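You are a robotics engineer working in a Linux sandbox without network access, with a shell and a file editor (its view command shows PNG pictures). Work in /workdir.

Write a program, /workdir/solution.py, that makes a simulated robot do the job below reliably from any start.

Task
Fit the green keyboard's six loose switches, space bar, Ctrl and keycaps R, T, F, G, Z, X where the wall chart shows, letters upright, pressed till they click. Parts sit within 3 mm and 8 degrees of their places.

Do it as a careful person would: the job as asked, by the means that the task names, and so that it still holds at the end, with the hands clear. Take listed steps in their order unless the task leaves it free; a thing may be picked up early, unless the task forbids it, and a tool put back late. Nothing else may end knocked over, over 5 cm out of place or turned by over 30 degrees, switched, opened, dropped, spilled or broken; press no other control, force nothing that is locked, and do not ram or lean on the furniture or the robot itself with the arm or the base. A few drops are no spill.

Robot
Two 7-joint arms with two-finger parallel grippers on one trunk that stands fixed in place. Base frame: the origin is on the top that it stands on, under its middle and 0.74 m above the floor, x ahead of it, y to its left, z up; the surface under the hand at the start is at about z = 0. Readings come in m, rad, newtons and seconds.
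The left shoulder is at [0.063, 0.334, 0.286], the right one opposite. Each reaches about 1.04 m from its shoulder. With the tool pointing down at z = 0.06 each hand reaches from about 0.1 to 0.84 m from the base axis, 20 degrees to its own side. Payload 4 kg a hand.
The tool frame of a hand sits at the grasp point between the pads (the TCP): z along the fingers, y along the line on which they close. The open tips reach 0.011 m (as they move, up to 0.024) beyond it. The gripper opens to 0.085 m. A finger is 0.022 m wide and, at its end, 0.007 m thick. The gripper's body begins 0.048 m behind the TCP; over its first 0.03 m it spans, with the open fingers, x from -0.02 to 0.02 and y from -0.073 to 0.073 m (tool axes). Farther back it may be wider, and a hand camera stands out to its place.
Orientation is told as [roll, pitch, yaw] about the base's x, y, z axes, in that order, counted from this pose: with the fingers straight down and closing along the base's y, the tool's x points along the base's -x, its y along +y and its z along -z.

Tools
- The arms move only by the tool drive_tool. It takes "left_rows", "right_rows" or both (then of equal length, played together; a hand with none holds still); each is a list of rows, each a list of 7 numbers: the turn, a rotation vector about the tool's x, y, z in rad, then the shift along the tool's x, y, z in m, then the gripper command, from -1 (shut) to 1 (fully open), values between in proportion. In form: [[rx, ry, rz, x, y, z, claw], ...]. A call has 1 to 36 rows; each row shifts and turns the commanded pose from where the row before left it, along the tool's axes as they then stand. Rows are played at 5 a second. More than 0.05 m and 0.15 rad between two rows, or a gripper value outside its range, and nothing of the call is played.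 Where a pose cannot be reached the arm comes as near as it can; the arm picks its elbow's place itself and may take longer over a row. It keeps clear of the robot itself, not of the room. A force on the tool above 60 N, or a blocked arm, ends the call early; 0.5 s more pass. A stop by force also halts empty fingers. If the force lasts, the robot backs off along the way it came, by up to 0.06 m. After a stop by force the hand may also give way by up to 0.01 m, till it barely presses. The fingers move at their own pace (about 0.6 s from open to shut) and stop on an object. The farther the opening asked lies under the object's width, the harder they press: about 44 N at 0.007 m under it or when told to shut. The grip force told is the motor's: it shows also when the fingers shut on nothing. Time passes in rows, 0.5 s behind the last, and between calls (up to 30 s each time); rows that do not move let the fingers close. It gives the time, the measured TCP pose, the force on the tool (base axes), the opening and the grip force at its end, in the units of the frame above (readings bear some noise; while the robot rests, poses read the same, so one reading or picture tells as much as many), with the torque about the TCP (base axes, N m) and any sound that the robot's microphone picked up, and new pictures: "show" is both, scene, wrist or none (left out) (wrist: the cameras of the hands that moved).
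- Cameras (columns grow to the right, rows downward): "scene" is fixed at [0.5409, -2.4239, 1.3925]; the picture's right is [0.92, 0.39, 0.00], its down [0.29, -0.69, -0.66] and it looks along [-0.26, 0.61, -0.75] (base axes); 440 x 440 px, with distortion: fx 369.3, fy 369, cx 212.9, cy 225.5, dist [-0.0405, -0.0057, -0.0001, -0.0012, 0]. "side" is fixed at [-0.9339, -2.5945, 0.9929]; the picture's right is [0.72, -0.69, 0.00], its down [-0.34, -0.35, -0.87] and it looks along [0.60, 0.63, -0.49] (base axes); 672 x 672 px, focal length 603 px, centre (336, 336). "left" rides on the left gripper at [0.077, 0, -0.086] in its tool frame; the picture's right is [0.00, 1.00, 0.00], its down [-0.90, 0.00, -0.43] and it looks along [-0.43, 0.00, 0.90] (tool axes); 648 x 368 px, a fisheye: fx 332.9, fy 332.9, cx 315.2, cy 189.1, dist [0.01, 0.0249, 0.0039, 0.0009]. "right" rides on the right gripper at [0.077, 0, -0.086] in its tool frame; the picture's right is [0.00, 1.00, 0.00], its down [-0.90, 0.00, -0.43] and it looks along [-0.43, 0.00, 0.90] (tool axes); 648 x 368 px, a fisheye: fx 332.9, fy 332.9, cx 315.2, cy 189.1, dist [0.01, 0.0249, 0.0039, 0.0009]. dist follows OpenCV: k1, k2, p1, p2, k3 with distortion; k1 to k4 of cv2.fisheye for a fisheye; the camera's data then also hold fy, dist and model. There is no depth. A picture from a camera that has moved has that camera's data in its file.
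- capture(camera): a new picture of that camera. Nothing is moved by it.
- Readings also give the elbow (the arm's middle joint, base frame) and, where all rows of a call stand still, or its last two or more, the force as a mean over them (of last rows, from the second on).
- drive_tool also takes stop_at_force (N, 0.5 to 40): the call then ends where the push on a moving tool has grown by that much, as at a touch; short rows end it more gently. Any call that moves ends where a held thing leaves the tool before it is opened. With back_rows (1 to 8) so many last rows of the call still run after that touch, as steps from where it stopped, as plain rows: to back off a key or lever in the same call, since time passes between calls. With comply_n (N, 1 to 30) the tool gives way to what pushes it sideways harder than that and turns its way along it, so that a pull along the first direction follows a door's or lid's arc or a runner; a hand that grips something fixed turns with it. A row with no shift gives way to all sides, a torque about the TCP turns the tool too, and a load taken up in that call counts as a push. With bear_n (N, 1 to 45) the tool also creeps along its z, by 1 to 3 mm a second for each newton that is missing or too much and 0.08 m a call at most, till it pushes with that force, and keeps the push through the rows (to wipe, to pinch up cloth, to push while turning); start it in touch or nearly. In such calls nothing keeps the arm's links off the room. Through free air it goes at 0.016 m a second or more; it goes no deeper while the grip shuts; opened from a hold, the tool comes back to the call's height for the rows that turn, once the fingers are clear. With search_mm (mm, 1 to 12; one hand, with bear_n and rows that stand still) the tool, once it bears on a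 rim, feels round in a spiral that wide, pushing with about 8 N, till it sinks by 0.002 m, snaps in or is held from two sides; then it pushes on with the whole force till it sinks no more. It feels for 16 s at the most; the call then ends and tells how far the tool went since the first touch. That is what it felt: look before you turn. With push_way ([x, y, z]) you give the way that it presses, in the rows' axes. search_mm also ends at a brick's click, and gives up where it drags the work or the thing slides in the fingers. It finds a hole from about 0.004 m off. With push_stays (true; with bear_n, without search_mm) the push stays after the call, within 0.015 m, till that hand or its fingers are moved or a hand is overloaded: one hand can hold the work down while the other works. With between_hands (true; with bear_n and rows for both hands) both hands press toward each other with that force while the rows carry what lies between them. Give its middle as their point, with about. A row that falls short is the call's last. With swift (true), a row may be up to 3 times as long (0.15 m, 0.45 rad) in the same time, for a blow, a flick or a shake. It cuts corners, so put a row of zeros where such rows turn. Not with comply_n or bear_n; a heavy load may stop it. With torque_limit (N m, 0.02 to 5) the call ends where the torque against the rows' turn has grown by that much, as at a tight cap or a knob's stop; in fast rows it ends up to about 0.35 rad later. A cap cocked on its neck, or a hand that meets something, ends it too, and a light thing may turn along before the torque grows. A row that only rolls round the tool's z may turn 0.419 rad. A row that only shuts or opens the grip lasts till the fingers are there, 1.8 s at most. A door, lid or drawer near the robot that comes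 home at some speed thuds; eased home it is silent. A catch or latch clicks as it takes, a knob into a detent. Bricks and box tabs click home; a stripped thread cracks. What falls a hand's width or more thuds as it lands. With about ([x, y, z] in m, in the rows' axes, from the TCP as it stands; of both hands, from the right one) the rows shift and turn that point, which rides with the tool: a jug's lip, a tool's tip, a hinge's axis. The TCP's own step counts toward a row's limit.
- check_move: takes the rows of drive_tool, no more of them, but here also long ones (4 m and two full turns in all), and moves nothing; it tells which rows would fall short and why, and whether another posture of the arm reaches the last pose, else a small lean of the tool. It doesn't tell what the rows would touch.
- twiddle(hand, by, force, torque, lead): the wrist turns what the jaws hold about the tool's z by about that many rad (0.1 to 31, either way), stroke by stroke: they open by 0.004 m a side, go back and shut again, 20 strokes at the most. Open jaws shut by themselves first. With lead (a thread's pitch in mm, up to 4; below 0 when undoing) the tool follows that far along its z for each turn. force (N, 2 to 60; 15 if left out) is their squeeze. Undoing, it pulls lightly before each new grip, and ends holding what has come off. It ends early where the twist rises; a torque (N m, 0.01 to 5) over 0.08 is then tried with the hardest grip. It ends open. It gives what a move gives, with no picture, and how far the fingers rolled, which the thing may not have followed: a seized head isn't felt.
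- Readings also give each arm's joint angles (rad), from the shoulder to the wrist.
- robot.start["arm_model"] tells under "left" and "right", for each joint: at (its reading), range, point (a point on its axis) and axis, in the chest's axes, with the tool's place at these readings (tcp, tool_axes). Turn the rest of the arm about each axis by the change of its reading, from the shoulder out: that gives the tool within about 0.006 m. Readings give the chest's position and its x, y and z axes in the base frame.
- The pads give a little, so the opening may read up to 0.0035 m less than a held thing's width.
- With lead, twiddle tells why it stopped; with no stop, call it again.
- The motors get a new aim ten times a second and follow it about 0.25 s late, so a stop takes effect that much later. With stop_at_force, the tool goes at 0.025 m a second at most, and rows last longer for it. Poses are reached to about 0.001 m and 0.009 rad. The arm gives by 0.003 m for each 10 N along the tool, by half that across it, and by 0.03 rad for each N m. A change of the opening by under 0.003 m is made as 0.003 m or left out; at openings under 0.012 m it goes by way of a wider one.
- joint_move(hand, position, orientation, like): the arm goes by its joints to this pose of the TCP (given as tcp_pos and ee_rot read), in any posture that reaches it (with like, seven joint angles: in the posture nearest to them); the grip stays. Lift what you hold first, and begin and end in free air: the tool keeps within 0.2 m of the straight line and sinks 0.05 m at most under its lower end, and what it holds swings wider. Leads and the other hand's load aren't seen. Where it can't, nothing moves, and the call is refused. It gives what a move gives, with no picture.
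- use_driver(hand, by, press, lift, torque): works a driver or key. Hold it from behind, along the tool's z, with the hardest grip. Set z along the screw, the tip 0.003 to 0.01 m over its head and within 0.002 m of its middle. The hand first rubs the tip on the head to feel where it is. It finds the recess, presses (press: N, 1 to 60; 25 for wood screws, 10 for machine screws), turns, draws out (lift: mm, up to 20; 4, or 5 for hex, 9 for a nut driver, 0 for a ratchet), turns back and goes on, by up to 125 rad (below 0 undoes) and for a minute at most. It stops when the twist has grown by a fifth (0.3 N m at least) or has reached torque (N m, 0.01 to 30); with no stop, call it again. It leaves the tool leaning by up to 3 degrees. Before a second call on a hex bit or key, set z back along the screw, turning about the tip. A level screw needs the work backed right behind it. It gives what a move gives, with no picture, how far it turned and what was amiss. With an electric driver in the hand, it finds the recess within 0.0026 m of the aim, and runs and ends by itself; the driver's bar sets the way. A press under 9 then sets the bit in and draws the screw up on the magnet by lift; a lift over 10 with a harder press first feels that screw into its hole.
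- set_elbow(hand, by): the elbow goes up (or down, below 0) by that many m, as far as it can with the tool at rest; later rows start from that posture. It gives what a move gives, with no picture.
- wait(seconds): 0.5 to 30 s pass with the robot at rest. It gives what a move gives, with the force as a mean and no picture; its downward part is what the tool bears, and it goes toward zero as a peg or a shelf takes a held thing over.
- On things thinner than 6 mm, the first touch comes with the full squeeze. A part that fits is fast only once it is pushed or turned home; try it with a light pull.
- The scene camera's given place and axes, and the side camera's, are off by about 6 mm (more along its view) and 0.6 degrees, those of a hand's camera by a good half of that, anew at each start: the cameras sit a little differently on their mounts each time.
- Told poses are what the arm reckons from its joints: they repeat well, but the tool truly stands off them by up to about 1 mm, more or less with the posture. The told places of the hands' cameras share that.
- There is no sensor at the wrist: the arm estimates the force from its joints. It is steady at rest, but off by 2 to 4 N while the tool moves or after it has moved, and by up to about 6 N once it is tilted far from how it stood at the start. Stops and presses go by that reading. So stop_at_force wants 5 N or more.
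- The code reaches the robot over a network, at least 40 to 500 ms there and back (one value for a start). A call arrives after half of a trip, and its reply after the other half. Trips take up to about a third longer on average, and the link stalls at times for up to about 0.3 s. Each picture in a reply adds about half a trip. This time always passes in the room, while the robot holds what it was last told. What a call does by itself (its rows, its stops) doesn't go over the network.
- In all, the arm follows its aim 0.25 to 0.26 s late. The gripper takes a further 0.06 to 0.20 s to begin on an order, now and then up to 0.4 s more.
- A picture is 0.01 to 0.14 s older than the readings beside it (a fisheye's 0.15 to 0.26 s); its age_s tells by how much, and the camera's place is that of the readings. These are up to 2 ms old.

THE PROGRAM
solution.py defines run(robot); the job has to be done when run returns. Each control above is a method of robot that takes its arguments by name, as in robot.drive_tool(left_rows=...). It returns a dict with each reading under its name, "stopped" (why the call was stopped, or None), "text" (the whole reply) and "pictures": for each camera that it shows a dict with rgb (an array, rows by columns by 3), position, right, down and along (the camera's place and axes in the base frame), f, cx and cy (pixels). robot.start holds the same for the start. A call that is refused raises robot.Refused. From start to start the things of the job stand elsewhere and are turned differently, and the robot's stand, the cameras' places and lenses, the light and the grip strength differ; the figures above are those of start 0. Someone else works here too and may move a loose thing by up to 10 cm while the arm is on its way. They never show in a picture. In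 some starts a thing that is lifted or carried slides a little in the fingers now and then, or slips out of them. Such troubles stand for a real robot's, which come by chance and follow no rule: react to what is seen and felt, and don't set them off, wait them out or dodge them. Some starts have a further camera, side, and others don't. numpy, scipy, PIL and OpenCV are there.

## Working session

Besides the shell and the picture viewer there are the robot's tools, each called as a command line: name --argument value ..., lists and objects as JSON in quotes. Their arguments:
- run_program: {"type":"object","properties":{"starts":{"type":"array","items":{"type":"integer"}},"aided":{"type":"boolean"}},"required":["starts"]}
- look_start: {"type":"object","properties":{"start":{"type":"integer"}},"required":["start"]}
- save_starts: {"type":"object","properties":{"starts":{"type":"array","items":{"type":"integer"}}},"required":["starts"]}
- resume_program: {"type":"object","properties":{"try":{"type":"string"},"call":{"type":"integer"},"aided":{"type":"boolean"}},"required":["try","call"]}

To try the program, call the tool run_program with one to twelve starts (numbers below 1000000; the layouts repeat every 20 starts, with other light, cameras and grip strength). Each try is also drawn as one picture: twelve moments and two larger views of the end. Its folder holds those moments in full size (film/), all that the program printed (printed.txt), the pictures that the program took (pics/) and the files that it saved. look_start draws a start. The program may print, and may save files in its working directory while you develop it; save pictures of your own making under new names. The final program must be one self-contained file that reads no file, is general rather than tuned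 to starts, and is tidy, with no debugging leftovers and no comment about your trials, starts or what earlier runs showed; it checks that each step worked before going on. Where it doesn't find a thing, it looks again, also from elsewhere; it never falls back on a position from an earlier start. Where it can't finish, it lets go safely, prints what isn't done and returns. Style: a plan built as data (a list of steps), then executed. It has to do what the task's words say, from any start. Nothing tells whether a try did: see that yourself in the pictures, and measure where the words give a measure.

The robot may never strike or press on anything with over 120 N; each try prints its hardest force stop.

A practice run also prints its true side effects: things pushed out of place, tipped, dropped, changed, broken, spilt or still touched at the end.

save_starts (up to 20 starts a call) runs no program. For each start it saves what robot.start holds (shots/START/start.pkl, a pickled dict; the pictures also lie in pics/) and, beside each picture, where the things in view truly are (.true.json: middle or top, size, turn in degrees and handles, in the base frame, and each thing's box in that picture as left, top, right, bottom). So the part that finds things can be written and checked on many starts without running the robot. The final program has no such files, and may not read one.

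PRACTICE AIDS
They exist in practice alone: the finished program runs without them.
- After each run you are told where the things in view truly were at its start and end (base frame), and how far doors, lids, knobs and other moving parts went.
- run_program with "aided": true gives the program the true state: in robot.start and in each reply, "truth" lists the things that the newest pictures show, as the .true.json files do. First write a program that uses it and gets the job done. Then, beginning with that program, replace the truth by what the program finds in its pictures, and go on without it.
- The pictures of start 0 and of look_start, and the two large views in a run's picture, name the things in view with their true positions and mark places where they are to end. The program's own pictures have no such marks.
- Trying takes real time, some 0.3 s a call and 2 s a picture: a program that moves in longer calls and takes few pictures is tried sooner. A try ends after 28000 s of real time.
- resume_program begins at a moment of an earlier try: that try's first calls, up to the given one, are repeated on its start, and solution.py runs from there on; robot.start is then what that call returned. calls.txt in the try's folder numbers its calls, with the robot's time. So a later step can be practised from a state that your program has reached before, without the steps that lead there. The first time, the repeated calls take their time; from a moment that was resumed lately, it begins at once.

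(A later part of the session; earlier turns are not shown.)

```bash
cd /workdir && cat src/e_grasps.py src/e_strays.py && cat src/exlib.py src/ex_drop.py
```

```text
# ---------------------------------------------------------------- grasps

PAD_HALF = 11 * MM
# A finger's underside: how far out from the pad's face, how far up from the tip.
FINGER = np.array([(0, 0), (3.6, 0), (7.3, 0), (7.3, 3), (7.3, 6), (10, 6), (13, 6), (13, 12)]) * MM
JAW_PLAY = 1.8 * MM
CAGE_DEPTH = 1.8 * MM
ENOUGH_ROOM = 0.8 * MM                       # between the fingers and anything else
LEANS = (-0.45, 0.85)                        # most that the hand leans near the table, to the camera's side and back


@dataclass
class Box:
    """Something that the fingers have to keep clear of."""
    top: np.ndarray
    yaw: float
    half: tuple

    def clearance(self, points):
        own = (points - self.top) @ spin(self.yaw)
        return np.maximum((np.abs(own[..., :2]) - self.half).max(-1), own[..., 2] + 0.7 * MM)

    def covers(self, points, margin=MM):
        return np.all(np.abs((points - self.top) @ spin(self.yaw))[..., :2] < np.add(self.half, margin), -1)


def part_box(part):
    stem = (STEM - HOUSING) * UP if part.kind in COLOURS else 0
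    return [Box(part.top, part.yaw, SHAPES[part.kind].foot), Box(part.top + stem, part.yaw, (2 * MM, 2 * MM))]


def tray_boxes(tray):
    """A tray's floor and its four walls."""
    length, width = SHAPES["tray"].foot
    wall = 2 * MM
    return [Box(at_height(tray.top, TRAY_FLOOR), tray.yaw, (length, width))] + [
        Box(tray.top + spin(tray.yaw) @ np.multiply(side, shift), tray.yaw, half) for side in (-1, 1)
        for shift, half in (([length + wall, 0, 0], (wall, width + 2 * wall)),
                            ([0, width + wall, 0], (length + 2 * wall, wall)))]


def facing_wall(tray, point):
    """The way from a tray's middle to the wall that faces a point."""
    length, width = SHAPES["tray"].top
    walls = np.array([[length, 0, 0], [-length, 0, 0], [0, width, 0], [0, -width, 0]]) @ spin(tray.yaw).T
    return max(walls, key=lambda wall: (point - tray.top - wall) @ wall / np.linalg.norm(wall))


def keyboard_boxes(keyboard, point, reach=0.06):
    """The keyboard's plate and rim, and what is fitted to it near a point."""
    def box(place, height, half):
        return Box(keyboard.to_base(at_height(place, height)), keyboard.yaw, half)

    middle, half = (RIM_OUTER + RIM_INNER) / 2, (RIM_OUTER - RIM_INNER) / 2
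    boxes = [box((0, 0), 0, RIM_OUTER)]
    for side in (-1, 1):
        boxes += [box((side * middle[0], 0), RIM, (half[0], RIM_OUTER[1])),
                  box((0, side * middle[1]), RIM, (RIM_OUTER[0], half[1]))]
    for name in set(KEYS) - keyboard.sockets:
        if name in keyboard.caps:
            boxes.append(box(KEYS[name], CAP_TOP, SHAPES.get(name, KEYCAP).foot))
        elif apart(keyboard.key(name), point) < reach:
            boxes += [box(KEYS[name], HOUSING, SWITCH.foot), box(KEYS[name], STEM, (2 * MM, 2 * MM))]
    return boxes


def ground(points, boxes, margin=MM):
    """Height of the highest box under each point; 0 is the table."""
    height = np.zeros(points.shape[:-1])
    for box in boxes:
        height = np.maximum(height, box.covers(points, margin) * box.top[2])
    return height


@dataclass
class Grasp:
    tip: np.ndarray
    turn: np.ndarray
    top: np.ndarray                          # of the part
    width: float                             # of the part between the jaws
    opening: float                           # on the way in

    def clearance(self, boxes):
        own = np.array([[x, side * (self.opening / 2 + out), -up] for x in np.linspace(-PAD_HALF, PAD_HALF, 11)
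                        for side in (-1, 1) for out, up in FINGER])
        points = self.tip + own @ attitude(*self.turn).T
        return min((box.clearance(points).min() for box in boxes), default=1.0)


def width_across(part, yaw):
    """The part's width between jaws at a yaw that is square to it."""
    return 2 * SHAPES[part.kind].foot[int(abs(np.cos(yaw - part.yaw)) > 0.7)]


def rolled_grasp(part, yaw, roll, depth, offset):
    """A grasp from above with the higher finger `depth` down the part's side."""
    width, axes = width_across(part, yaw), attitude(yaw, 0, roll)
    rise = width * abs(np.sin(roll))
    slant = (depth + rise) * np.tan(roll)
    tip = part.top + axes @ [offset, -slant / 2, depth + rise / 2]
    opening = width * np.cos(roll) + abs(slant) + 2 * JAW_PLAY
    return Grasp(tip, np.array([yaw, 0, roll]), part.top, width, opening)


def plan_grasp(part, yaws, boxes):
    """The best grasp on an upright part from straight above; each yaw comes with a cost."""
    options = []
    for (yaw, cost), depth, offset in product(yaws, SHAPES[part.kind].grip, np.array([0, 2.5, -2.5, 5, -5]) * MM):
        grasp = rolled_grasp(part, yaw, 0.0, depth, offset)
        room = min(grasp.clearance(boxes), 1.2 * MM)
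        options.append((room > ENOUGH_ROOM, (4 * room + 0.8 * depth - 0.15 * abs(offset)) / MM - cost, grasp))
    return max(options, key=lambda option: option[:2])[2]


def plan_drag(part, yaws, boxes, square):
    """Two poses that cage a part by its top edges and draw it clear of a wall, turning it to the yaw `square`."""
    def room(grasp, most=1.2 * MM):
        return min(grasp.clearance(boxes), most) / MM

    shape, turn, options = SHAPES[part.kind], wrap(square - part.yaw, np.pi / 2), []
    for (yaw, cost), side in product(yaws, (-1, 1)):
        fit, roll, offset = max(
            (4 * room(rolled_grasp(part, yaw, roll, CAGE_DEPTH, offset)) - 0.15 * abs(offset) / MM - 3 * abs(roll),
             roll, offset) for roll in side * np.array([0, 0.07, 0.12, 0.17]) for offset in np.arange(-4, 5) * 2.5 * MM)
        for way in np.arange(4, 15, 2) * MM:
            moved = replace(part, top=part.top - side * way * spin(yaw + turn)[:, 1], yaw=part.yaw + turn)
            outline = patch(moved.top, moved.yaw, *shape.foot[::-1], MM)
            if ground(outline, boxes, -MM).max() > part.top[2] - shape.height + 3 * MM:
                break
            poses = [rolled_grasp(part, yaw, roll, CAGE_DEPTH, offset),
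                     rolled_grasp(moved, yaw + turn, roll, CAGE_DEPTH, offset)]
            gain = room(rolled_grasp(moved, yaw + turn, 0.0, shape.grip[1], 0), 2.2 * MM)
            if room(poses[0]) > -0.5 and room(poses[1]) > 0:
                options.append((fit + room(poses[1]) + 2 * gain - 0.5 * cost - 0.05 * way / MM, poses))
    return max(options, key=lambda option: option[0], default=(0, []))[1]


def leaned_tip(point, yaw, lean):
    """Where the fingertips go to take a part off the table with the hand leaning about the closing line."""
    side = np.sign(lean)
    corner = at_height(point, 1.8 * MM) + side * 4 * MM * spin(yaw)[:, 0]
    return corner + side * PAD_HALF * attitude(yaw, lean)[:, 0]


def plan_fetch(part, least_lean):
    """The least leaning grasp that the arm can reach on a part very near its shoulder or very far from it."""
    quarters = (1, 3) if part.kind == "Space" else range(4)
    yaws = [wrap(part.yaw + quarter * np.pi / 2) - turns for quarter in quarters for turns in (0, 2 * np.pi)]
    for lean, yaw in product(sorted(np.linspace(*LEANS, 28), key=abs), yaws):
        tip, turn, width = leaned_tip(part.top, yaw, lean), np.array([yaw, lean, 0]), width_across(part, yaw)
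        if least_lean < abs(lean) and within_reach(tip, turn):
            return Grasp(tip, turn, part.top, width, width + 12 * MM)
    raise Trouble(f"the {part.kind} is out of reach")


def plan_salvage(lump, boxes, favoured):
    """A wide grasp from above on a part that lies anyhow, as deep as its surroundings allow."""
    options = []
    for askew in np.arange(-5 * np.pi / 2, np.pi, np.pi / 12):
        yaw, width = lump.yaw + askew, 2 * np.abs([np.sin(askew), np.cos(askew)]) @ lump.half
        if width > 34 * MM or not within_reach(lump.top, yaw):
            continue
        cost = 5 * MM * abs(wrap(askew, np.pi / 2)) + 0.5 * MM * abs(yaw - favoured)
        for spare, offset in product(np.array([6, 10, 16]) * MM, np.arange(-9, 10, 3) * MM):
            middle, half = lump.top + offset * spin(yaw)[:, 0], (width + spare) / 2
            swept = patch(middle, yaw, half + FINGER[:, 0].max(), PAD_HALF, MM)
            out = np.abs((swept - middle) @ spin(yaw)[:, 1])
            under = ground(swept, boxes) - np.where(out > half + 7.3 * MM, 6 * MM, 0)
            lowest = under[out > width / 2 - 2 * MM].max() + 1.2 * MM
            merit = min(lump.top[2] - lowest, 8 * MM) + 0.2 * spare - 0.25 * abs(offset) - cost
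            options.append((merit, Grasp(at_height(middle, lowest), full_turn(yaw), lump.top, width, width + spare)))
    if not options:
        raise Trouble("the part lies out of reach")
    return max(options, key=lambda option: option[0])[1]


# ---------------------------------------------------------------- fallen parts

@dataclass
class Lump(Part):
    """Something that may be a part lying anyhow, with the half sizes of its outline."""
    half: tuple = ()


def relief(views, middle, half_width, half_height):
    """Points on the edges that several views show around a place, each at the height at which they agree on it."""
    levels, coarse = np.arange(-3, 52, 1.5) * MM, patch(at_height(middle, 15 * MM), 0, half_width, half_height, 4.8 * MM)
    shades = [np.dstack([np.log(view.rgb.sum(-1) + 20), 1.3 * blueness(cv2.GaussianBlur(view.rgb, (0, 0), 1) + 4)])
              for view in views]
    inner = [cv2.erode(view.free, np.ones((9, 9), np.uint8)) for view in views]

    def enlarge(grid):
        return cv2.resize(np.float32(grid), None, fx=8, fy=8)[4:-4, 4:-4]

    def dot(a, b):
        return cv2.GaussianBlur(np.einsum("ijk,ijk->ij", a, b), (0, 0), 2)

    def slopes(k, points):
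        pixels = enlarge(views[k].project(points))
        shade = cv2.GaussianBlur(cv2.remap(shades[k], pixels, None, cv2.INTER_LINEAR), (0, 0), 1)
        return (np.dstack([cv2.Sobel(shade, -1, x, 1 - x, scale=1 / 8) for x in (0, 1)]),
                cv2.remap(inner[k], pixels, None, cv2.INTER_NEAREST))

    cloud = []
    for k, view in enumerate(views):
        own, seen = slopes(k, coarse)
        beside = [j for j, other in enumerate(views) if j != k and apart(other.place, view.place) < 0.085]
        energy, agreement = dot(own, own) + 3e-4, np.zeros((len(levels), *seen.shape), np.float32)
        for z, total in zip(levels, agreement):
            others = [slopes(j, view.on_level(coarse, z)) for j in beside]
            total += sum(2 * shown * dot(own, other) / (energy + dot(other, other)) for other, shown in others)
            total /= np.maximum(sum(shown for _, shown in others), 2)
        slope = np.linalg.norm(own, axis=-1)
        edge = (seen > 0) & (slope > 0.02) & (slope > 0.85 * ndimage.maximum_filter(slope, 5))
        agreement = agreement[:, edge]
        best, level = agreement.max(0), levels[agreement.argmax(0)]
        rival = np.where(np.abs(levels[:, None] - level) > 7 * MM, agreement, 0).max(0)
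        cloud.append(view.on_level(enlarge(coarse)[edge], level[:, None])[(best > 0.64) & (best > rival + 0.06)])
    return np.concatenate(cloud)


def stray_marks(views, points, cloud, boxes, tints):
    """Those cells of a level grid that hold something besides the boxes.

    On the table it is told by its colour, elsewhere by a cloud of points above the boxes.
    """
    shown = np.array([view.shows(points) for view in views])
    colours = np.array([cv2.GaussianBlur(view.sample(points), (0, 0), 1) for view in views])
    odd = np.maximum(blueness(colours) - tints[0], greenness(colours) - tints[1]) > 0.22
    odd = np.all(odd | ~shown, 0) & (shown.sum(0) >= 2) & (ground(points, boxes, 2 * MM) == 0)
    cells = np.rint((points[0, 0] - cloud[ground(cloud, boxes, 0) > 0])[:, :2] / MM)
    raised = np.histogram2d(*cells.T, [np.arange(size + 1) for size in odd.shape])[0] >= 2
    return (cv2.morphologyEx(np.uint8(odd), cv2.MORPH_OPEN, np.ones((5, 5), np.uint8))
            | cv2.dilate(np.uint8(raised), np.ones((3, 3), np.uint8)))


def is_green(views, lump, tints):
    rgb, seen = mosaic(views, patch(lump.top, lump.yaw, lump.half[1], 3 * MM, MM))
    return seen.any() and np.median(greenness(rgb[seen])) > tints[1] + 0.3


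def find_lumps(views, middle, kind, boxes, tints):
    """What several views show around a place that may be a fallen part of a kind."""
    points = patch(at_height(middle, 7 * MM), 0, 0.11, 0.085, MM)
    cloud = relief(views, middle, 0.11, 0.085)
    cloud = cloud[cloud[:, 2] > ground(cloud, boxes, 3.5 * MM) + 4 * MM]
    marks = stray_marks(views, points, cloud, boxes, tints)
    size = np.array(SHAPES[kind].foot if kind == "Space" else KEYCAP.foot) + 0.5 * MM
    grid = patch(0 * UP, 0, size[1] + 2 * MM, size[1] + 2 * MM, MM)
    yaws = np.radians(np.arange(0, 180, 4) if kind == "Space" else [0])
    windows = [np.float32(Box(0 * UP, yaw, size).covers(grid, 0)) for yaw in yaws]
    filled = np.array([cv2.filter2D(np.float32(marks), -1, window / window.sum(), borderType=cv2.BORDER_CONSTANT)
                       for window in windows])
    score = cv2.GaussianBlur(filled.max(0), (0, 0), 1.5)
    peaks = (score == ndimage.maximum_filter(score, 15)) & Box(middle, 0, (0.07, 0.095)).covers(points)
    if kind != "Space":                      # what goes on into the next window is something longer
        score = score - 0.8 * cv2.dilate(score, np.uint8(np.abs(np.hypot(*np.mgrid[-20:21, -20:21]) - 19) < 0.7))
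    lumps = []
    for row, column in np.argwhere(peaks & (score > 0.15)):
        window = Box(points[row, column], yaws[filled[:, row, column].argmax()], size)
        blob = cv2.morphologyEx(marks * window.covers(points, 4 * MM), cv2.MORPH_CLOSE, np.ones((15, 15), np.uint8))
        place, yaw, width, length = max(outlines(blob, points), key=lambda rectangle: rectangle[2] * rectangle[3])
        heights = cloud[window.covers(cloud, 2 * MM), 2]
        z = np.percentile(heights, 80) if len(heights) > 30 else ground(window.top, boxes) + KEYCAP.height
        half = np.clip(np.array([width, length]) / 2 - MM, 6 * MM, size + 2 * MM)
        lumps.append(Lump(kind, at_height(place, z), yaw, float(score[row, column]), half))
    return [lump for lump in lumps if kind != "Space" or lump.half[1] > 35 * MM and is_green(views, lump, tints)]
def mm(x,d=1): return np.round(np.array(x)*1e3,d)
LOG=[]
def note(*a):
    LOG.append(f'#{PICS[0]} '+' '.join(map(str,a))); open('log.txt','w').write('\n'.join(LOG)+'\n')
PICS=[-1]
_look=Arm.look
def _counted(self,rows=()):
    v=_look(self,rows); PICS[0]+=1; return v
Arm.look=_counted
TRACE=[]
def trace(arm):
    if arm.side!='right': return
    odd=[l[:200] for l in arm.reply['text'].splitlines() if not l.startswith(('right joints','head','left','right_','chest','time','heard','picture'))]
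    TRACE.append(f"{arm.reply['time']} #{PICS[0]} tip {mm(arm.tip)} turn {np.round(arm.turn,2)} el {np.round(arm.read('elbow'),2)} q {np.round(arm.read('joint angles'),2)} w {mm(arm.opening)} {odd or ''}")
    if len(TRACE)%10==0 or odd: open('trace.txt','w').write('\n'.join(TRACE)+'\n')
def T(job,near,r=0.035):
    return [(t['name'][:5],mm(t['centre'],0).tolist(),t.get('yaw'),t.get('tilt')) for t in job.arm.reply.get('truth',[]) if t.get('tilt') is not None and apart(t['centre'],near)<r]

def SELECT(e): return e
def CHECKS(c): return c
def DROP(job): pass
def MISPLACE(job,tip,yaw): return tip,yaw
def MAY_NUDGE(job): return True
import pickle
SCANS=[]
def STRAYS(job):
    return [(t['name'][:5],mm(t['centre'],0).tolist(),t.get('tilt')) for t in job.arm.reply.get('truth',[]) if t.get('tilt') is not None and ('key switch' in t['name'] or ' keycap' in t['name'] or 'space' in t['name'])
            and all(apart(t['centre'],p.top)>0.006 for p in job.loose) and not any(apart(t['centre'],job.keyboard.key(n))<0.004 and t['centre'][2]<0.0295 for n in set(KEYS)-job.keyboard.sockets)]
def SAVE_SCAN(job,middle,views,boxes):
    SCANS.append(dict(kind=job.errand.kind,middle=middle,pics=list(range(PICS[0]-len(views)+1,PICS[0]+1)),boxes=[(b.top,b.yaw,b.half) for b in boxes],tints=job.tints,truth=STRAYS(job)))
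    pickle.dump(SCANS,open('scans.pkl','wb'))
PATIENCE=2000
RNG=[None]; FIRST=[True]
def rng(job):
    if RNG[0] is None: RNG[0]=np.random.default_rng(int(abs(job.arm.mount_error[0])*1e9))
    return RNG[0]
_exec=execute
def execute(job,plan):
    if plan and plan[0].action is Job.fit:
        if not FIRST[0]: return plan
        FIRST[0]=False
        r=rng(job); sw=[plan[i] for i in sorted(r.choice(6,3,replace=False))]; le=[plan[8]]+[plan[9+i] for i in sorted(r.choice(5,3,replace=False))]
        green=plan[6+r.integers(2)]; out=[]
        for s in [le[0],sw[0],le[1],green,sw[1],le[2],sw[2],le[3]]:
            s.arguments[0].drop=True
            if job.arm.reply['time']<1500:
                s.tries=5; u=_exec(job,[s]); out+=u; note('RESULT',s.name,'FAILED' if u else 'ok',s.arguments[0].tries)
        return out
    return _exec(job,plan)
def CHECKS(c): return []
def DROP(job):
    e=job.errand; arm=job.arm
    if getattr(e,'drop',False):
        e.drop=False; r=rng(job); f=min(1,r.uniform(0.05,1.3))
        tip=job.keyboard.key(e.key,job.carry_height(e.key)); turn=job.keyboard.yaw+wrap(-job.hold.yaw+np.pi-0.5)-np.pi+0.5
        if e.kind=='Space': turn=arm.turn[0]+wrap(turn-arm.turn[0],np.pi)
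        if f==1: tip=tip+np.array([*r.uniform(-0.008,0.008,2),0])
        rows=arm.travel(at_height(arm.aim+(tip-arm.aim)*f,tip[2]),arm.turn[0]+(turn-arm.turn[0])*f,tip[2])
        arm.set_jaws(arm.opening+6*MM)
        for row in rows[-1:]: row[6]=arm.claw
        try: arm.play(rows,2)
        finally: note('DROPPED',round(f,2),mm(arm.tip))
        raise Trouble('dropped')
```

```bash
cd /workdir && cat src/c_parts.py && cat ev4.py && cat ev.py && cat mkset.py
```

```text
# ---------------------------------------------------------------- loose parts

def arc(x, y, rx, ry, start, end):
    angles = np.radians(np.linspace(start, end, 16))
    return list(zip(x + rx * np.cos(angles), y + ry * np.sin(angles)))


# Strokes of the legends in mm from the middle of a keycap's top: to the right, upward.
LEGENDS = {
    "R": [[(-2.3, -2.1), (-2.3, 4.1), *arc(0.6, 2.55, 1.6, 1.55, 90, -90), (-2.3, 1.0)],
          [(0.3, 1.0), (2.3, -2.1)]],
    "T": [[(-2.9, 4.4), (2.7, 4.4)], [(-0.1, 4.4), (-0.1, -2.3)]],
    "F": [[(-2.0, -2.2), (-2.0, 4.3), (2.3, 4.3)], [(-2.0, 0.9), (2.1, 0.9)]],
    "G": [[*arc(-0.4, 1.1, 2.55, 2.75, 40, 310), (1.9, -0.7), (1.9, 0.75), (0.1, 0.75)]],
    "Z": [[(-2.6, 4.3), (2.1, 4.3), (-2.7, -2.0), (2.3, -2.0)]],
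    "X": [[(-2.3, 4.4), (2.3, -2.0)], [(2.1, 4.4), (-2.5, -2.0)]],
    "Ctrl": [arc(-3.5, 0.1, 1.9, 2.2, 40, 320), [(0.0, 2.0), (0.0, -2.1), (0.9, -2.1)],
             [(-0.7, 1.0), (0.9, 1.0)], [(2.2, -2.2), (2.2, 1.0), (3.6, 1.0)], [(5.0, 2.7), (5.0, -2.2)]],
}
LETTERS = "RTFGZX"
COLOURS = ("red", "brown")
SWITCH_COUNT = 6
TRAY_FLOOR = 4 * MM
LETTER_SCORE = 0.82


@dataclass(frozen=True)
class Shape:
    """A part's body: half sizes (away from the typist, along the row) at its top and its foot."""
    top: tuple
    foot: tuple
    depth: float                             # from top to foot
    height: float                            # from top to what it stands on
    grip: tuple = ()                         # least and most that the fingers reach down its side


SWITCH = Shape((HOUSING_HALF, HOUSING_HALF), (HOUSING_HALF, HOUSING_HALF), 4.2 * MM, 10.8 * MM, (2.6 * MM, 2.9 * MM))
KEYCAP = Shape((6.4 * MM, 6.4 * MM), (8.15 * MM, 8.15 * MM), 9.6 * MM, 9.6 * MM, (3.2 * MM, 4.2 * MM))
SHAPES = {**dict.fromkeys(COLOURS, SWITCH), **dict.fromkeys(LETTERS, KEYCAP),
          "Ctrl": replace(KEYCAP, top=(6.4 * MM, 8.8 * MM), foot=(8.15 * MM, 10.55 * MM), grip=(3 * MM, 6 * MM)),
          "Space": replace(KEYCAP, top=(6.4 * MM, 56.4 * MM), foot=(8.15 * MM, 58.15 * MM), grip=(3 * MM, 6 * MM)),
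          "tray": Shape((39.2 * MM, 57 * MM), (36.2 * MM, 54 * MM), 18 * MM, 18 * MM)}


@dataclass
class Part:
    """A part as seen: the middle of its top, and the way that its legend's top points."""
    kind: str
    top: np.ndarray
    yaw: float
    score: float = 1.0


def is_sure(part):
    return part.score >= {"Ctrl": 0.66, "Space": 0.5, "red": 0.5, "brown": 0.5}.get(part.kind, LETTER_SCORE)


def blueness(rgb):
    return np.log(rgb[..., 2] + 6) - np.log(rgb[..., 0] + 6)


def greenness(rgb):
    return -redness(rgb)


def paleness(rgb):
    return np.sqrt(0.5 * rgb[..., 1] + rgb[..., 2] + 4)


def unit_rows(rows):
    rows = rows - rows.mean(-1, keepdims=True)
    return rows / (np.linalg.norm(rows, axis=-1, keepdims=True) + 1e-9)


class Face:
    """The pattern on a part's top, to be matched at any place and turn."""

    STEP = 0.4 * MM
    YAWS = np.radians(np.arange(-180, 180, 6))

    def __init__(self, kind):
        size = 201                           # the drawing has ten pixels to the mm
        drawing = np.zeros((size, size), np.float32)
        if kind in LEGENDS:
            for stroke in LEGENDS[kind]:
                cv2.polylines(drawing, [np.int32(np.rint(np.array(stroke) * [10, -10])) + 100], False, 1, 11)
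            drawing *= 1 if kind == "Ctrl" else -1
            self.radius = 6.8 * MM if kind == "Ctrl" else 6 * MM
        else:
            drawing[36:165, 36:165] = 1
            cv2.circle(drawing, (100, 100), 20, 0.4, -1)
            self.radius = 9 * MM
        drawing = cv2.GaussianBlur(drawing, (0, 0), 4)
        grid = patch(np.zeros(3), 0, self.radius, self.radius, self.STEP)
        self.disc = np.linalg.norm(grid, axis=-1) <= self.radius
        self.points = grid[self.disc]

        def look(yaw):
            own = self.points @ spin(yaw)
            return ndimage.map_coordinates(drawing, 100 - own[:, :2].T / (0.1 * MM), order=1)

        self.upright = unit_rows(look(0))
        self.turned = unit_rows(np.array([look(yaw) for yaw in self.YAWS])).astype(np.float32)

    def search(self, view, point, reach, around=0.0, within=np.pi):
        """Best match near a point: (score, middle, yaw)."""
        grid = patch(point, 0, self.radius + reach, self.radius + reach, self.STEP)
        windows = np.lib.stride_tricks.sliding_window_view(paleness(view.sample(grid)), self.disc.shape)
        allowed = np.abs(wrap(self.YAWS - around)) <= within
        scores = unit_rows(windows[:, :, self.disc]) @ self.turned[allowed].T
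        row, column, turn = np.unravel_index(scores.argmax(), scores.shape)
        half = len(self.disc) // 2
        return float(scores.max()), grid[row + half, column + half], self.YAWS[allowed][turn]

    def polish(self, view, point, yaw):
        def misfit(x):
            points = point + [x[0] * MM, x[1] * MM, 0] + self.points @ spin(yaw + 0.2 * x[2]).T
            return unit_rows(paleness(view.sample(points[None]))[0].astype(float)) - self.upright

        def slopes(x):
            return np.column_stack([(misfit(x + d) - misfit(x - d)) / 0.3 for d in 0.15 * np.eye(3)])

        fit = least_squares(misfit, np.zeros(3), slopes, bounds=(-1, 1), max_nfev=8)
        return 1 - fit.cost, point + [fit.x[0] * MM, fit.x[1] * MM, 0], yaw + 0.2 * fit.x[2]


FACES = {kind: Face(kind) for kind in (*LEGENDS, "switch")}


def stem_tint(view, top):
    """How much redder the mark on a pale top is than the top, and how much darker in red."""
    around = np.median(view.sample(patch(top, 0, 5 * MM, 5 * MM, 0.5 * MM)), axis=(0, 1))
    mark = view.sample(patch(top + 2.5 * MM * UP, 0, 2.4 * MM, 2.4 * MM, 0.3 * MM)).reshape(-1, 3)
    change = np.log(mark + 4) - np.log(around + 4)
    tint = change[:, 0] - change[:, 1]
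    reddest = tint >= np.percentile(tint, 80)
    return float(tint[reddest].mean()), float(-change[reddest, 0].mean())


def identify(view, point, faces, reach=3 * MM, around=0.0, within=np.pi):
    """The part whose top matches best near a point."""
    found = {face: FACES[face].search(view, point, reach, around, within) for face in faces}
    kind = max(found, key=lambda face: found[face][0])
    score, top, yaw = FACES[kind].polish(view, *found[kind][1:])
    if kind == "switch":
        tint, darkening = stem_tint(view, top)
        kind = "red" if tint - darkening > 0.35 else "brown"
        score *= tint > 0.25 and -0.4 < darkening / tint < 2.6
    return Part(kind, top, float(yaw), float(score))


def fit_outline(view, part, feature, reaches, sides=(0, 1, 2, 3)):
    """Fit a part's pose to its silhouette; its score becomes the share of edge that agrees."""
    shape = SHAPES[part.kind]
    upper, outward = outline(*shape.top, 9)
    lower = outline(*shape.foot, 9)[0] - shape.depth * UP
    chosen = np.isin(np.arange(len(upper)) // 9, sides)
    top, yaw, score = part.top, part.yaw, 0.0
    for reach in reaches:
        eye = (view.place - top) @ spin(yaw)
        out = [((ring - eye) * outward).sum(1) / (eye[2] - ring[:, 2]) for ring in (upper, lower)]
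        ring = np.where((out[0] > out[1])[:, None], upper, lower)
        points, normals = ring @ spin(yaw).T + top, outward @ spin(yaw).T
        offsets, rise = find_edges(view, points, -normals, reach, feature)
        good = chosen & (rise > 0.15 * rise[chosen].max())
        good &= view.shows(points) | (part.kind != "tray")
        if good.sum() < 6:
            return Part(part.kind, top, yaw, 0.0)
        (dx, dy, turn, _), misfit = rigid_step(ring[good], outward[good], -offsets[good], 0.2 * MM)
        top, yaw = top + spin(yaw) @ [dx, dy, 0], yaw + turn
        score = np.sum(np.abs(misfit) < 0.6 * MM) / chosen.sum()
    return Part(part.kind, top, yaw, float(score))


def table_patch(view, z, step):
    """What a view shows of a level plane around it: points, colours, where seen."""
    height = view.place[2] - z
    middle = at_height(view.place + 0.4 * height * view.axes[:, 2], z)
    points = patch(middle, 0, 1.1 * height, 1.1 * height, step)
    return (points, *mosaic([view], points, 1.2))


def table_tints(views):
    """The table's colour, as the medians of blueness and greenness."""
    rgb = np.concatenate([view.rgb[view.free > 0] for view in views])
    return float(np.median(blueness(rgb))), float(np.median(greenness(rgb)))


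def is_table(rgb, tints):
    return (blueness(rgb) < tints[0] + 0.2) & (np.abs(greenness(rgb) - tints[1]) < 0.25)


def outlines(mask, points):
    """The least rectangle around each blob of a mask: middle, yaw (across it), width and length."""
    for contour in cv2.findContours(mask, cv2.RETR_EXTERNAL, cv2.CHAIN_APPROX_NONE)[0]:
        middle, size, angle = cv2.minAreaRect(np.float32(points[contour[:, 0, 1], contour[:, 0, 0], :2] / MM))
        yaw = np.radians(angle) + (np.pi / 2 if size[0] > size[1] else 0)
        yield np.multiply(middle, MM), yaw, min(size) * MM, max(size) * MM


def spot_small_parts(view, z, wanted, tints):
    """Switches and letter keycaps (pale tops with a dark mark) at the wanted points of a plane."""
    step = 0.7 * MM
    points, rgb, seen = table_patch(view, z, step)
    light = np.log(0.5 * rgb[..., 1] + rgb[..., 2] + 10)
    ring = np.hypot(*np.mgrid[-8:9, -8:9]) * step
    ring = ((ring > 4.2 * MM) & (ring < 5.6 * MM)).astype(np.float32)
    ring /= ring.sum()
    mark = cv2.filter2D(light, -1, ring) - cv2.GaussianBlur(light, (0, 0), 2 * MM / step)
    pale = cv2.filter2D(blueness(rgb), -1, ring) - tints[0]
    inside = cv2.erode(seen.astype(np.uint8), np.ones((17, 17), np.uint8)) > 0
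    peaks = inside & (mark == ndimage.maximum_filter(mark, 11)) & (mark > 0.17) & (pale > 0.2) & (pale < 0.9)
    parts = []
    for point in filter(wanted, points[peaks]):
        part = identify(view, point, LETTERS, 2.4 * MM)
        if part.score < LETTER_SCORE:
            part = identify(view, point, ["switch"])
        if is_sure(part):
            parts.append(part)
    return parts


def spot_green_parts(view, z, keyboard, tints):
    """The space bar and the Ctrl keycap, by their colour and size."""
    step = 0.7 * MM
    points, rgb, seen = table_patch(view, z - 3 * MM, step)
    green = cv2.GaussianBlur(greenness(rgb), (0, 0), 1.5) > tints[1] + 0.3
    green &= seen & np.any(np.abs(keyboard.to_own(points)[..., :2]) > RIM_OUTER + 4 * MM, -1)
    green = cv2.morphologyEx(green.astype(np.uint8), cv2.MORPH_CLOSE, np.ones((5, 5), np.uint8))
    green = cv2.morphologyEx(green, cv2.MORPH_OPEN, np.ones((5, 5), np.uint8))
    parts = []
    for middle, yaw, width, length in outlines(green, points):
        top = at_height(middle, z)
        if 11 < width / MM < 28 and 104 < length / MM < 130:
            parts.append(fit_outline(view, Part("Space", top, yaw), greenness, (4 * MM, 2 * MM, 1.5 * MM)))
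        elif 11 < width / MM < 28 and 16 < length / MM < 32:
            parts.append(identify(view, top, ["Ctrl"], 4 * MM))
    return [part for part in parts if is_sure(part)]


def find_tray(view, point):
    """The tray that a point lies in, by its rim against the table; None if there is none."""
    step, shape = 1.0 * MM, SHAPES["tray"]
    half = np.array(shape.top)
    beyond = (np.abs(patch(np.zeros(3), 0, half[1] + 4 * MM, half[0] + 4 * MM, step)[..., :2]) - half).max(-1)
    ring = np.float32(np.where(np.abs(beyond) < 3.5 * MM, -np.sign(beyond.round(6)), 0))
    best = (-np.inf,)
    for yaw in np.radians(np.arange(-90, 90, 3)):
        points = patch(at_height(point, shape.height), yaw, 2 * half[1], 2 * half[0], step)
        rgb, seen = mosaic([view], points)
        image = contrast(blueness(rgb), seen, 5, 0.12)
        _, score, _, (column, row) = cv2.minMaxLoc(cv2.matchTemplate(image, ring, cv2.TM_CCORR))
        if score > best[0]:
            best = (score, points[row + len(ring) // 2, column + ring.shape[1] // 2], yaw)
    tray = fit_outline(view, Part("tray", *best[1:]), blueness, (2.5 * MM, 1.5 * MM))
    rim, outward = (values @ spin(tray.yaw).T for values in outline(*half, 15))
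    inside, outside = (tray.top + rim + side * 2.5 * MM * outward for side in (-1, 1))
    seen = view.shows(inside) & view.shows(outside)
    inside, outside = (blueness(view.sample(points[None]))[0][seen] for points in (inside, outside))
    return tray if seen.mean() > 0.5 and np.mean(inside > outside + 0.08) > 0.96 - 0.22 * seen.mean() else None


def bare_spots(views, points, radius, tints):
    """Those points of a level grid that have nothing but the table within a radius."""
    rgb, seen = mosaic(views, points)
    bare = seen & is_table(cv2.GaussianBlur(rgb, (0, 0), 1), tints)
    room = cv2.distanceTransform(np.pad(np.uint8(bare), 1), cv2.DIST_L2, 5)[1:-1, 1:-1]
    return points[room * apart(points[0, 0], points[0, 1]) > radius]


def lump_on_table(view, point, tints):
    """The thing on the bare table that is nearest to a point: its outline, and the way to its pale side."""
    points = patch(at_height(point, 6 * MM), 0, 65 * MM, 65 * MM, 0.5 * MM)
    rgb, seen = mosaic([view], points)
    rgb = cv2.GaussianBlur(rgb, (0, 0), 1.5)
    dark = brightness(rgb) < np.median(brightness(rgb[seen])) - 0.8
    odd = seen & (~is_table(rgb, tints) | dark & (blueness(rgb) > tints[0]))
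    odd = cv2.morphologyEx(np.uint8(odd), cv2.MORPH_CLOSE, np.ones((7, 7), np.uint8))
    odd = cv2.morphologyEx(odd, cv2.MORPH_OPEN, np.ones((5, 5), np.uint8))
    lumps = [lump for lump in outlines(odd, points) if lump[2] > 7 * MM and apart(lump[0], point) < 0.04]
    if not lumps:
        raise Trouble("the part is not on the table where it was put")
    middle, yaw, width, length = min(lumps, key=lambda lump: apart(lump[0], point))
    inside = (odd > 0) & (np.linalg.norm(points[..., :2] - middle, axis=-1) < length)
    pale = paleness(rgb[inside])
    way = (pale - pale.mean()) @ points[inside]
    return at_height(middle, 6 * MM), yaw, length - width, np.arctan2(way[1], way[0])


def shows_bevel(view, part):
    """Whether a keycap's face has its sloping sides around it; the underside bears the legend too, but is flat."""
    ring, outward = outline(*SHAPES[part.kind].top, 5)
    inner, outer = (brightness(view.sample(((ring + out * outward) @ spin(part.yaw).T + part.top).reshape(4, 5, 3)))
                    for out in (-0.9 * MM, 0.7 * MM))
    return np.abs((outer - inner).mean(1)).max() > 0.14
exec(open('/workdir/dev.py').read())
import pickle
from scipy.spatial import cKDTree
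C=pickle.load(open('v/C.pkl','rb'))
GRID=patch(0*UP,0,12*MM,12*MM,MM); YAWS=np.radians(np.arange(0,90,7.5))
def detect(c,rad=1.5,zs=1.0,need=8,hullw=1.0,sup=0.8,zmax=24,dil=3,side=7.6,inner=0.35,outer=0.5,hw=0.5,ringw=1.2):
    points=patch(at_height(c['middle'],7*MM),0,0.11,0.085,MM); cl=c['cloud'].astype(float)
    key=(rad,zs)
    if key not in c:
        q=cl*[1,1,zs]; c[key]=cKDTree(q).query_ball_point(q,rad*MM,return_length=True) if len(cl) else np.zeros(0)
    ok=(c[key]>=need)&(cl[:,2]<c['g']+zmax*MM); cl=cl[ok]
    cells=np.rint((points[0,0]-cl)[:,:2]/MM); edge=np.histogram2d(*cells.T,[np.arange(n+1)-0.5 for n in c['odd'].shape])[0]>=1
    hull=cv2.morphologyEx(np.uint8((c['odd']>0.22)&(c['G']==0)),cv2.MORPH_OPEN,np.ones((5,5),np.uint8))
    marks=np.maximum(hullw*hull,cv2.dilate(np.uint8(edge),np.ones((dil,dil),np.uint8))).astype(np.float32)
    score=cv2.GaussianBlur(cv2.blur(marks,(17,17),borderType=cv2.BORDER_CONSTANT),(0,0),1.5)
    peaks=(score==ndimage.maximum_filter(score,15))&Box(c['middle'],0,(0.07,0.095)).covers(points)
    score=score-sup*cv2.dilate(score,np.uint8(np.abs(np.hypot(*np.mgrid[-20:21,-20:21])-19)<0.7))
    e=cv2.GaussianBlur(np.float32(edge),(0,0),0.8)
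    fits=[]
    for yaw in YAWS:
        r=np.abs(GRID@spin(yaw))[...,:2].max(-1)/MM
        k=np.exp(-((r-side)/ringw)**2)+inner*(r<side-1)-outer*((r>side+2)&(r<side+4.5))
        fits.append(cv2.filter2D(e,-1,np.float32(k),borderType=cv2.BORDER_CONSTANT)+hw*cv2.filter2D(np.float32(hull),-1,np.float32(np.clip(side+1-r,0,1)*(1-r/30)),borderType=cv2.BORDER_CONSTANT))
    fits=np.array(fits); out=[]
    for row,col in np.argwhere(peaks&(score>0.1)):
        near=np.linalg.norm(points-points[row,col],axis=-1)<7*MM
        k,n=np.unravel_index(fits[:,near].argmax(),(len(YAWS),near.sum())); p=points[near][n]
        h=cl[Box(p,YAWS[k],(9*MM,9*MM)).covers(cl,0),2]
        out.append((float(score[row,col]),at_height(p,np.percentile(h,80) if len(h)>20 else 0.01),YAWS[k],points[row,col]))
    return out
def evaluate(show=False,**kw):
    E=[];F=[];wins=0;tot=0;ims=[];seen=set()
    for c in C:
        L=detect(c,**kw); tr=[np.array(t[1])*MM for t in c['truth']]
        false=[l for l in L if all(apart(t,l[1])>0.016 for t in tr) and l[1][0]<0.44 and not (c['run'][-3:]=='146' and l[1][1]>0.25) and not (c['run'][-3:]=='143' and l[1][1]<-0.28)]
        F+=[(round(l[0],2),c['run'][-3:],c['pic'],mm(l[1],0).tolist()) for l in false]
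        for t in c['near']:
            p=np.array(t[1])*MM
            if t[2]==0 and t[0][:3]=='bro': continue
            l=max([l for l in L if apart(l[1],p)<0.016],key=lambda l:l[0],default=None); tot+=1
            wins+=bool(l) and l[0]>max([f[0] for f in false],default=0)
            E.append((c['run'][-3:],c['pic'],t[0][:3],t[2],l and round(apart(l[1],p)*1e3,1),l and round(l[0],2)))
    d=np.array([e[4] if e[4] is not None else 99 for e in E]); sc=np.array([e[5] or 0 for e in E]); f=np.array([x[0] for x in F])
    print(kw,'wins',wins,'/',tot,'miss',(d==99).sum(),'>4',((d>4)&(d<99)).sum(),'mean',d[d<99].mean().round(2),'true q',np.percentile(sc,[5,10,25,50]).round(2),'false>.15/.2/.3',[(f>t).sum() for t in(.15,.2,.3)],flush=True)
    if show: print([e for e in E if e[4] is None or e[4]>4 or e[5]<0.25]); print(sorted(F)[::-1][:16])
if __name__=='__main__':
    evaluate(True)
    for kw in [dict(need=4),dict(need=6),dict(need=12),dict(rad=2.0,need=12),dict(rad=2.0,need=18),dict(rad=2,zs=.5,need=20),dict(hullw=0.),dict(hullw=.5),dict(dil=5),dict(hw=0),dict(hw=.2),dict(inner=0.7),dict(outer=0),dict(sup=0.5)]: evaluate(**kw)
exec(open('/workdir/dev.py').read())
import pickle
SET=[s for f in sorted(glob.glob('v/set_*.pkl')) for s in pickle.load(open(f,'rb'))]
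TI={}
def prep(s):
    V=[View(load(f),s['err']) for f in s['files']]; return V,[Box(*b) for b in s['boxes']]
def lumps_of(s):
    global relief
    V,boxes=prep(s); relief=lambda *a: s['cloud'].astype(float)
    return find_lumps(V,s['middle'],s['kind'],boxes,s['tints']),V,boxes
if __name__=='__main__':
    ims=[];E=[];false=[]
    for s in SET:
        if s['kind']=='Space': continue
        L,V,boxes=lumps_of(s); near=[t for t in s['near'] if t[0][:3] not in('spa','key')]
        for l in L:
            if l.score>0.2 and all(apart(np.array(t[1])*MM,l.top)>0.016 for t in s['truth']): false.append((s['run'][-3:],s['pics'][-1],mm(l.top,0).tolist(),round(l.score,2),int(mm(ground(l.top,boxes),0))))
        for t in near:
            c=np.array(t[1])*MM; m=[l for l in L if apart(l.top,c)<0.016]; l=max(m,key=lambda l:l.score,default=None)
            key=(s['run'],tuple(t[1]))
            E.append((s['run'][-3:],s['pics'][-1],t[0][:3],t[2],l and round(apart(l.top,c)*1e3,1),l and round(l.score,2),l and int(mm(l.top[2]-ground(c,boxes),0)),key))
            if sum(e[-1]==key for e in E)>1: continue
            st=0.0004; z=c[2]+0.004; P=patch(at_height(c,z),0,0.024,0.024,st)
            v=min(V,key=lambda v:apart(v.place,c)); im=gam(v.sample(P)).clip(0,255).astype(np.uint8).copy()
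            if l:
                q=l.top+np.array([[1,1,0],[1,-1,0],[-1,-1,0],[-1,1,0]])*[*l.half,0]@spin(l.yaw).T
                cv2.polylines(im,[np.int32(np.c_[(P[0,0,1]-q[:,1])/st,(P[0,0,0]-q[:,0])/st])],True,(0,255,0),1)
            cv2.putText(im,f"{s['run'][-3:]}:{s['pics'][-1]} {t[2]}",(2,10),0,0.35,(0,0,255),1); ims.append(im)
    save(grid(ims,12))
    d=np.array([e[4] if e[4] is not None else 99 for e in E]); print(len(E),'missed',(d==99).sum(),'>4mm',((d>4)&(d<99)).sum(),'mean',d[d<99].mean().round(2),'weak',sum(1 for e in E if e[5] and e[5]<0.25))
    print([e[:7] for e in E if e[4] is None or e[4]>4 or e[5]<0.25]); print('heights',sorted(e[6] for e in E if e[6] is not None)); print(len(false),sorted(false,key=lambda f:-f[3])[:45])
exec(open('/workdir/dev.py').read())
import pickle,os
cv2.setNumThreads(1)
runs=sorted(glob.glob(f'runs/{sys.argv[1]}_*'))[int(sys.argv[2])::2]; out=[]
for r in runs:
    run=r[5:]; F=pics(run); err=np.load(f'{r}/cal.npy')[:6]
    if not os.path.exists(f'{r}/scans.pkl'): continue
    def tip(k):
        j=json.load(open(F[k].replace('.png','.json'))); ax=np.column_stack([j['right'],j['down'],j['along']])@CAMERA_AXES.T
        return np.array(j['position'])-ax@CAMERA_MOUNT+TIP*ax[:,2]
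    for s in pickle.load(open(f'{r}/scans.pkl','rb')):
        want=viewpoint(s['middle'],0,SCAN_HEIGHT)[0]
        off=next((o for o in range(12) if s['pics'][-1]+o<len(F) and np.linalg.norm(tip(s['pics'][0]+o)-want)<0.004),None)
        if off is None: print('no match',run,s['pics']); continue
        s['files']=[F[k+off] for k in s['pics']]; s['err']=err; s['run']=run
        s['near']=[t for t in s['truth'] if np.all(np.abs(np.array(t[1][:2])*MM-s['middle'][:2])<[0.07,0.095]) and t[1][2]<60]
        if s['near'] or len(out)%3==0 or s['middle'][0]>0.42:
            V=[View(load(f),err) for f in s['files']]; s['cloud']=relief(V,s['middle'],0.11,0.085).astype(np.float32)
        out.append(s)
pickle.dump([s for s in out if 'cloud' in s],open(f'v/set_{sys.argv[1]}_{sys.argv[2]}.pkl','wb')); print(len(out),sum('cloud' in s for s in out))
```

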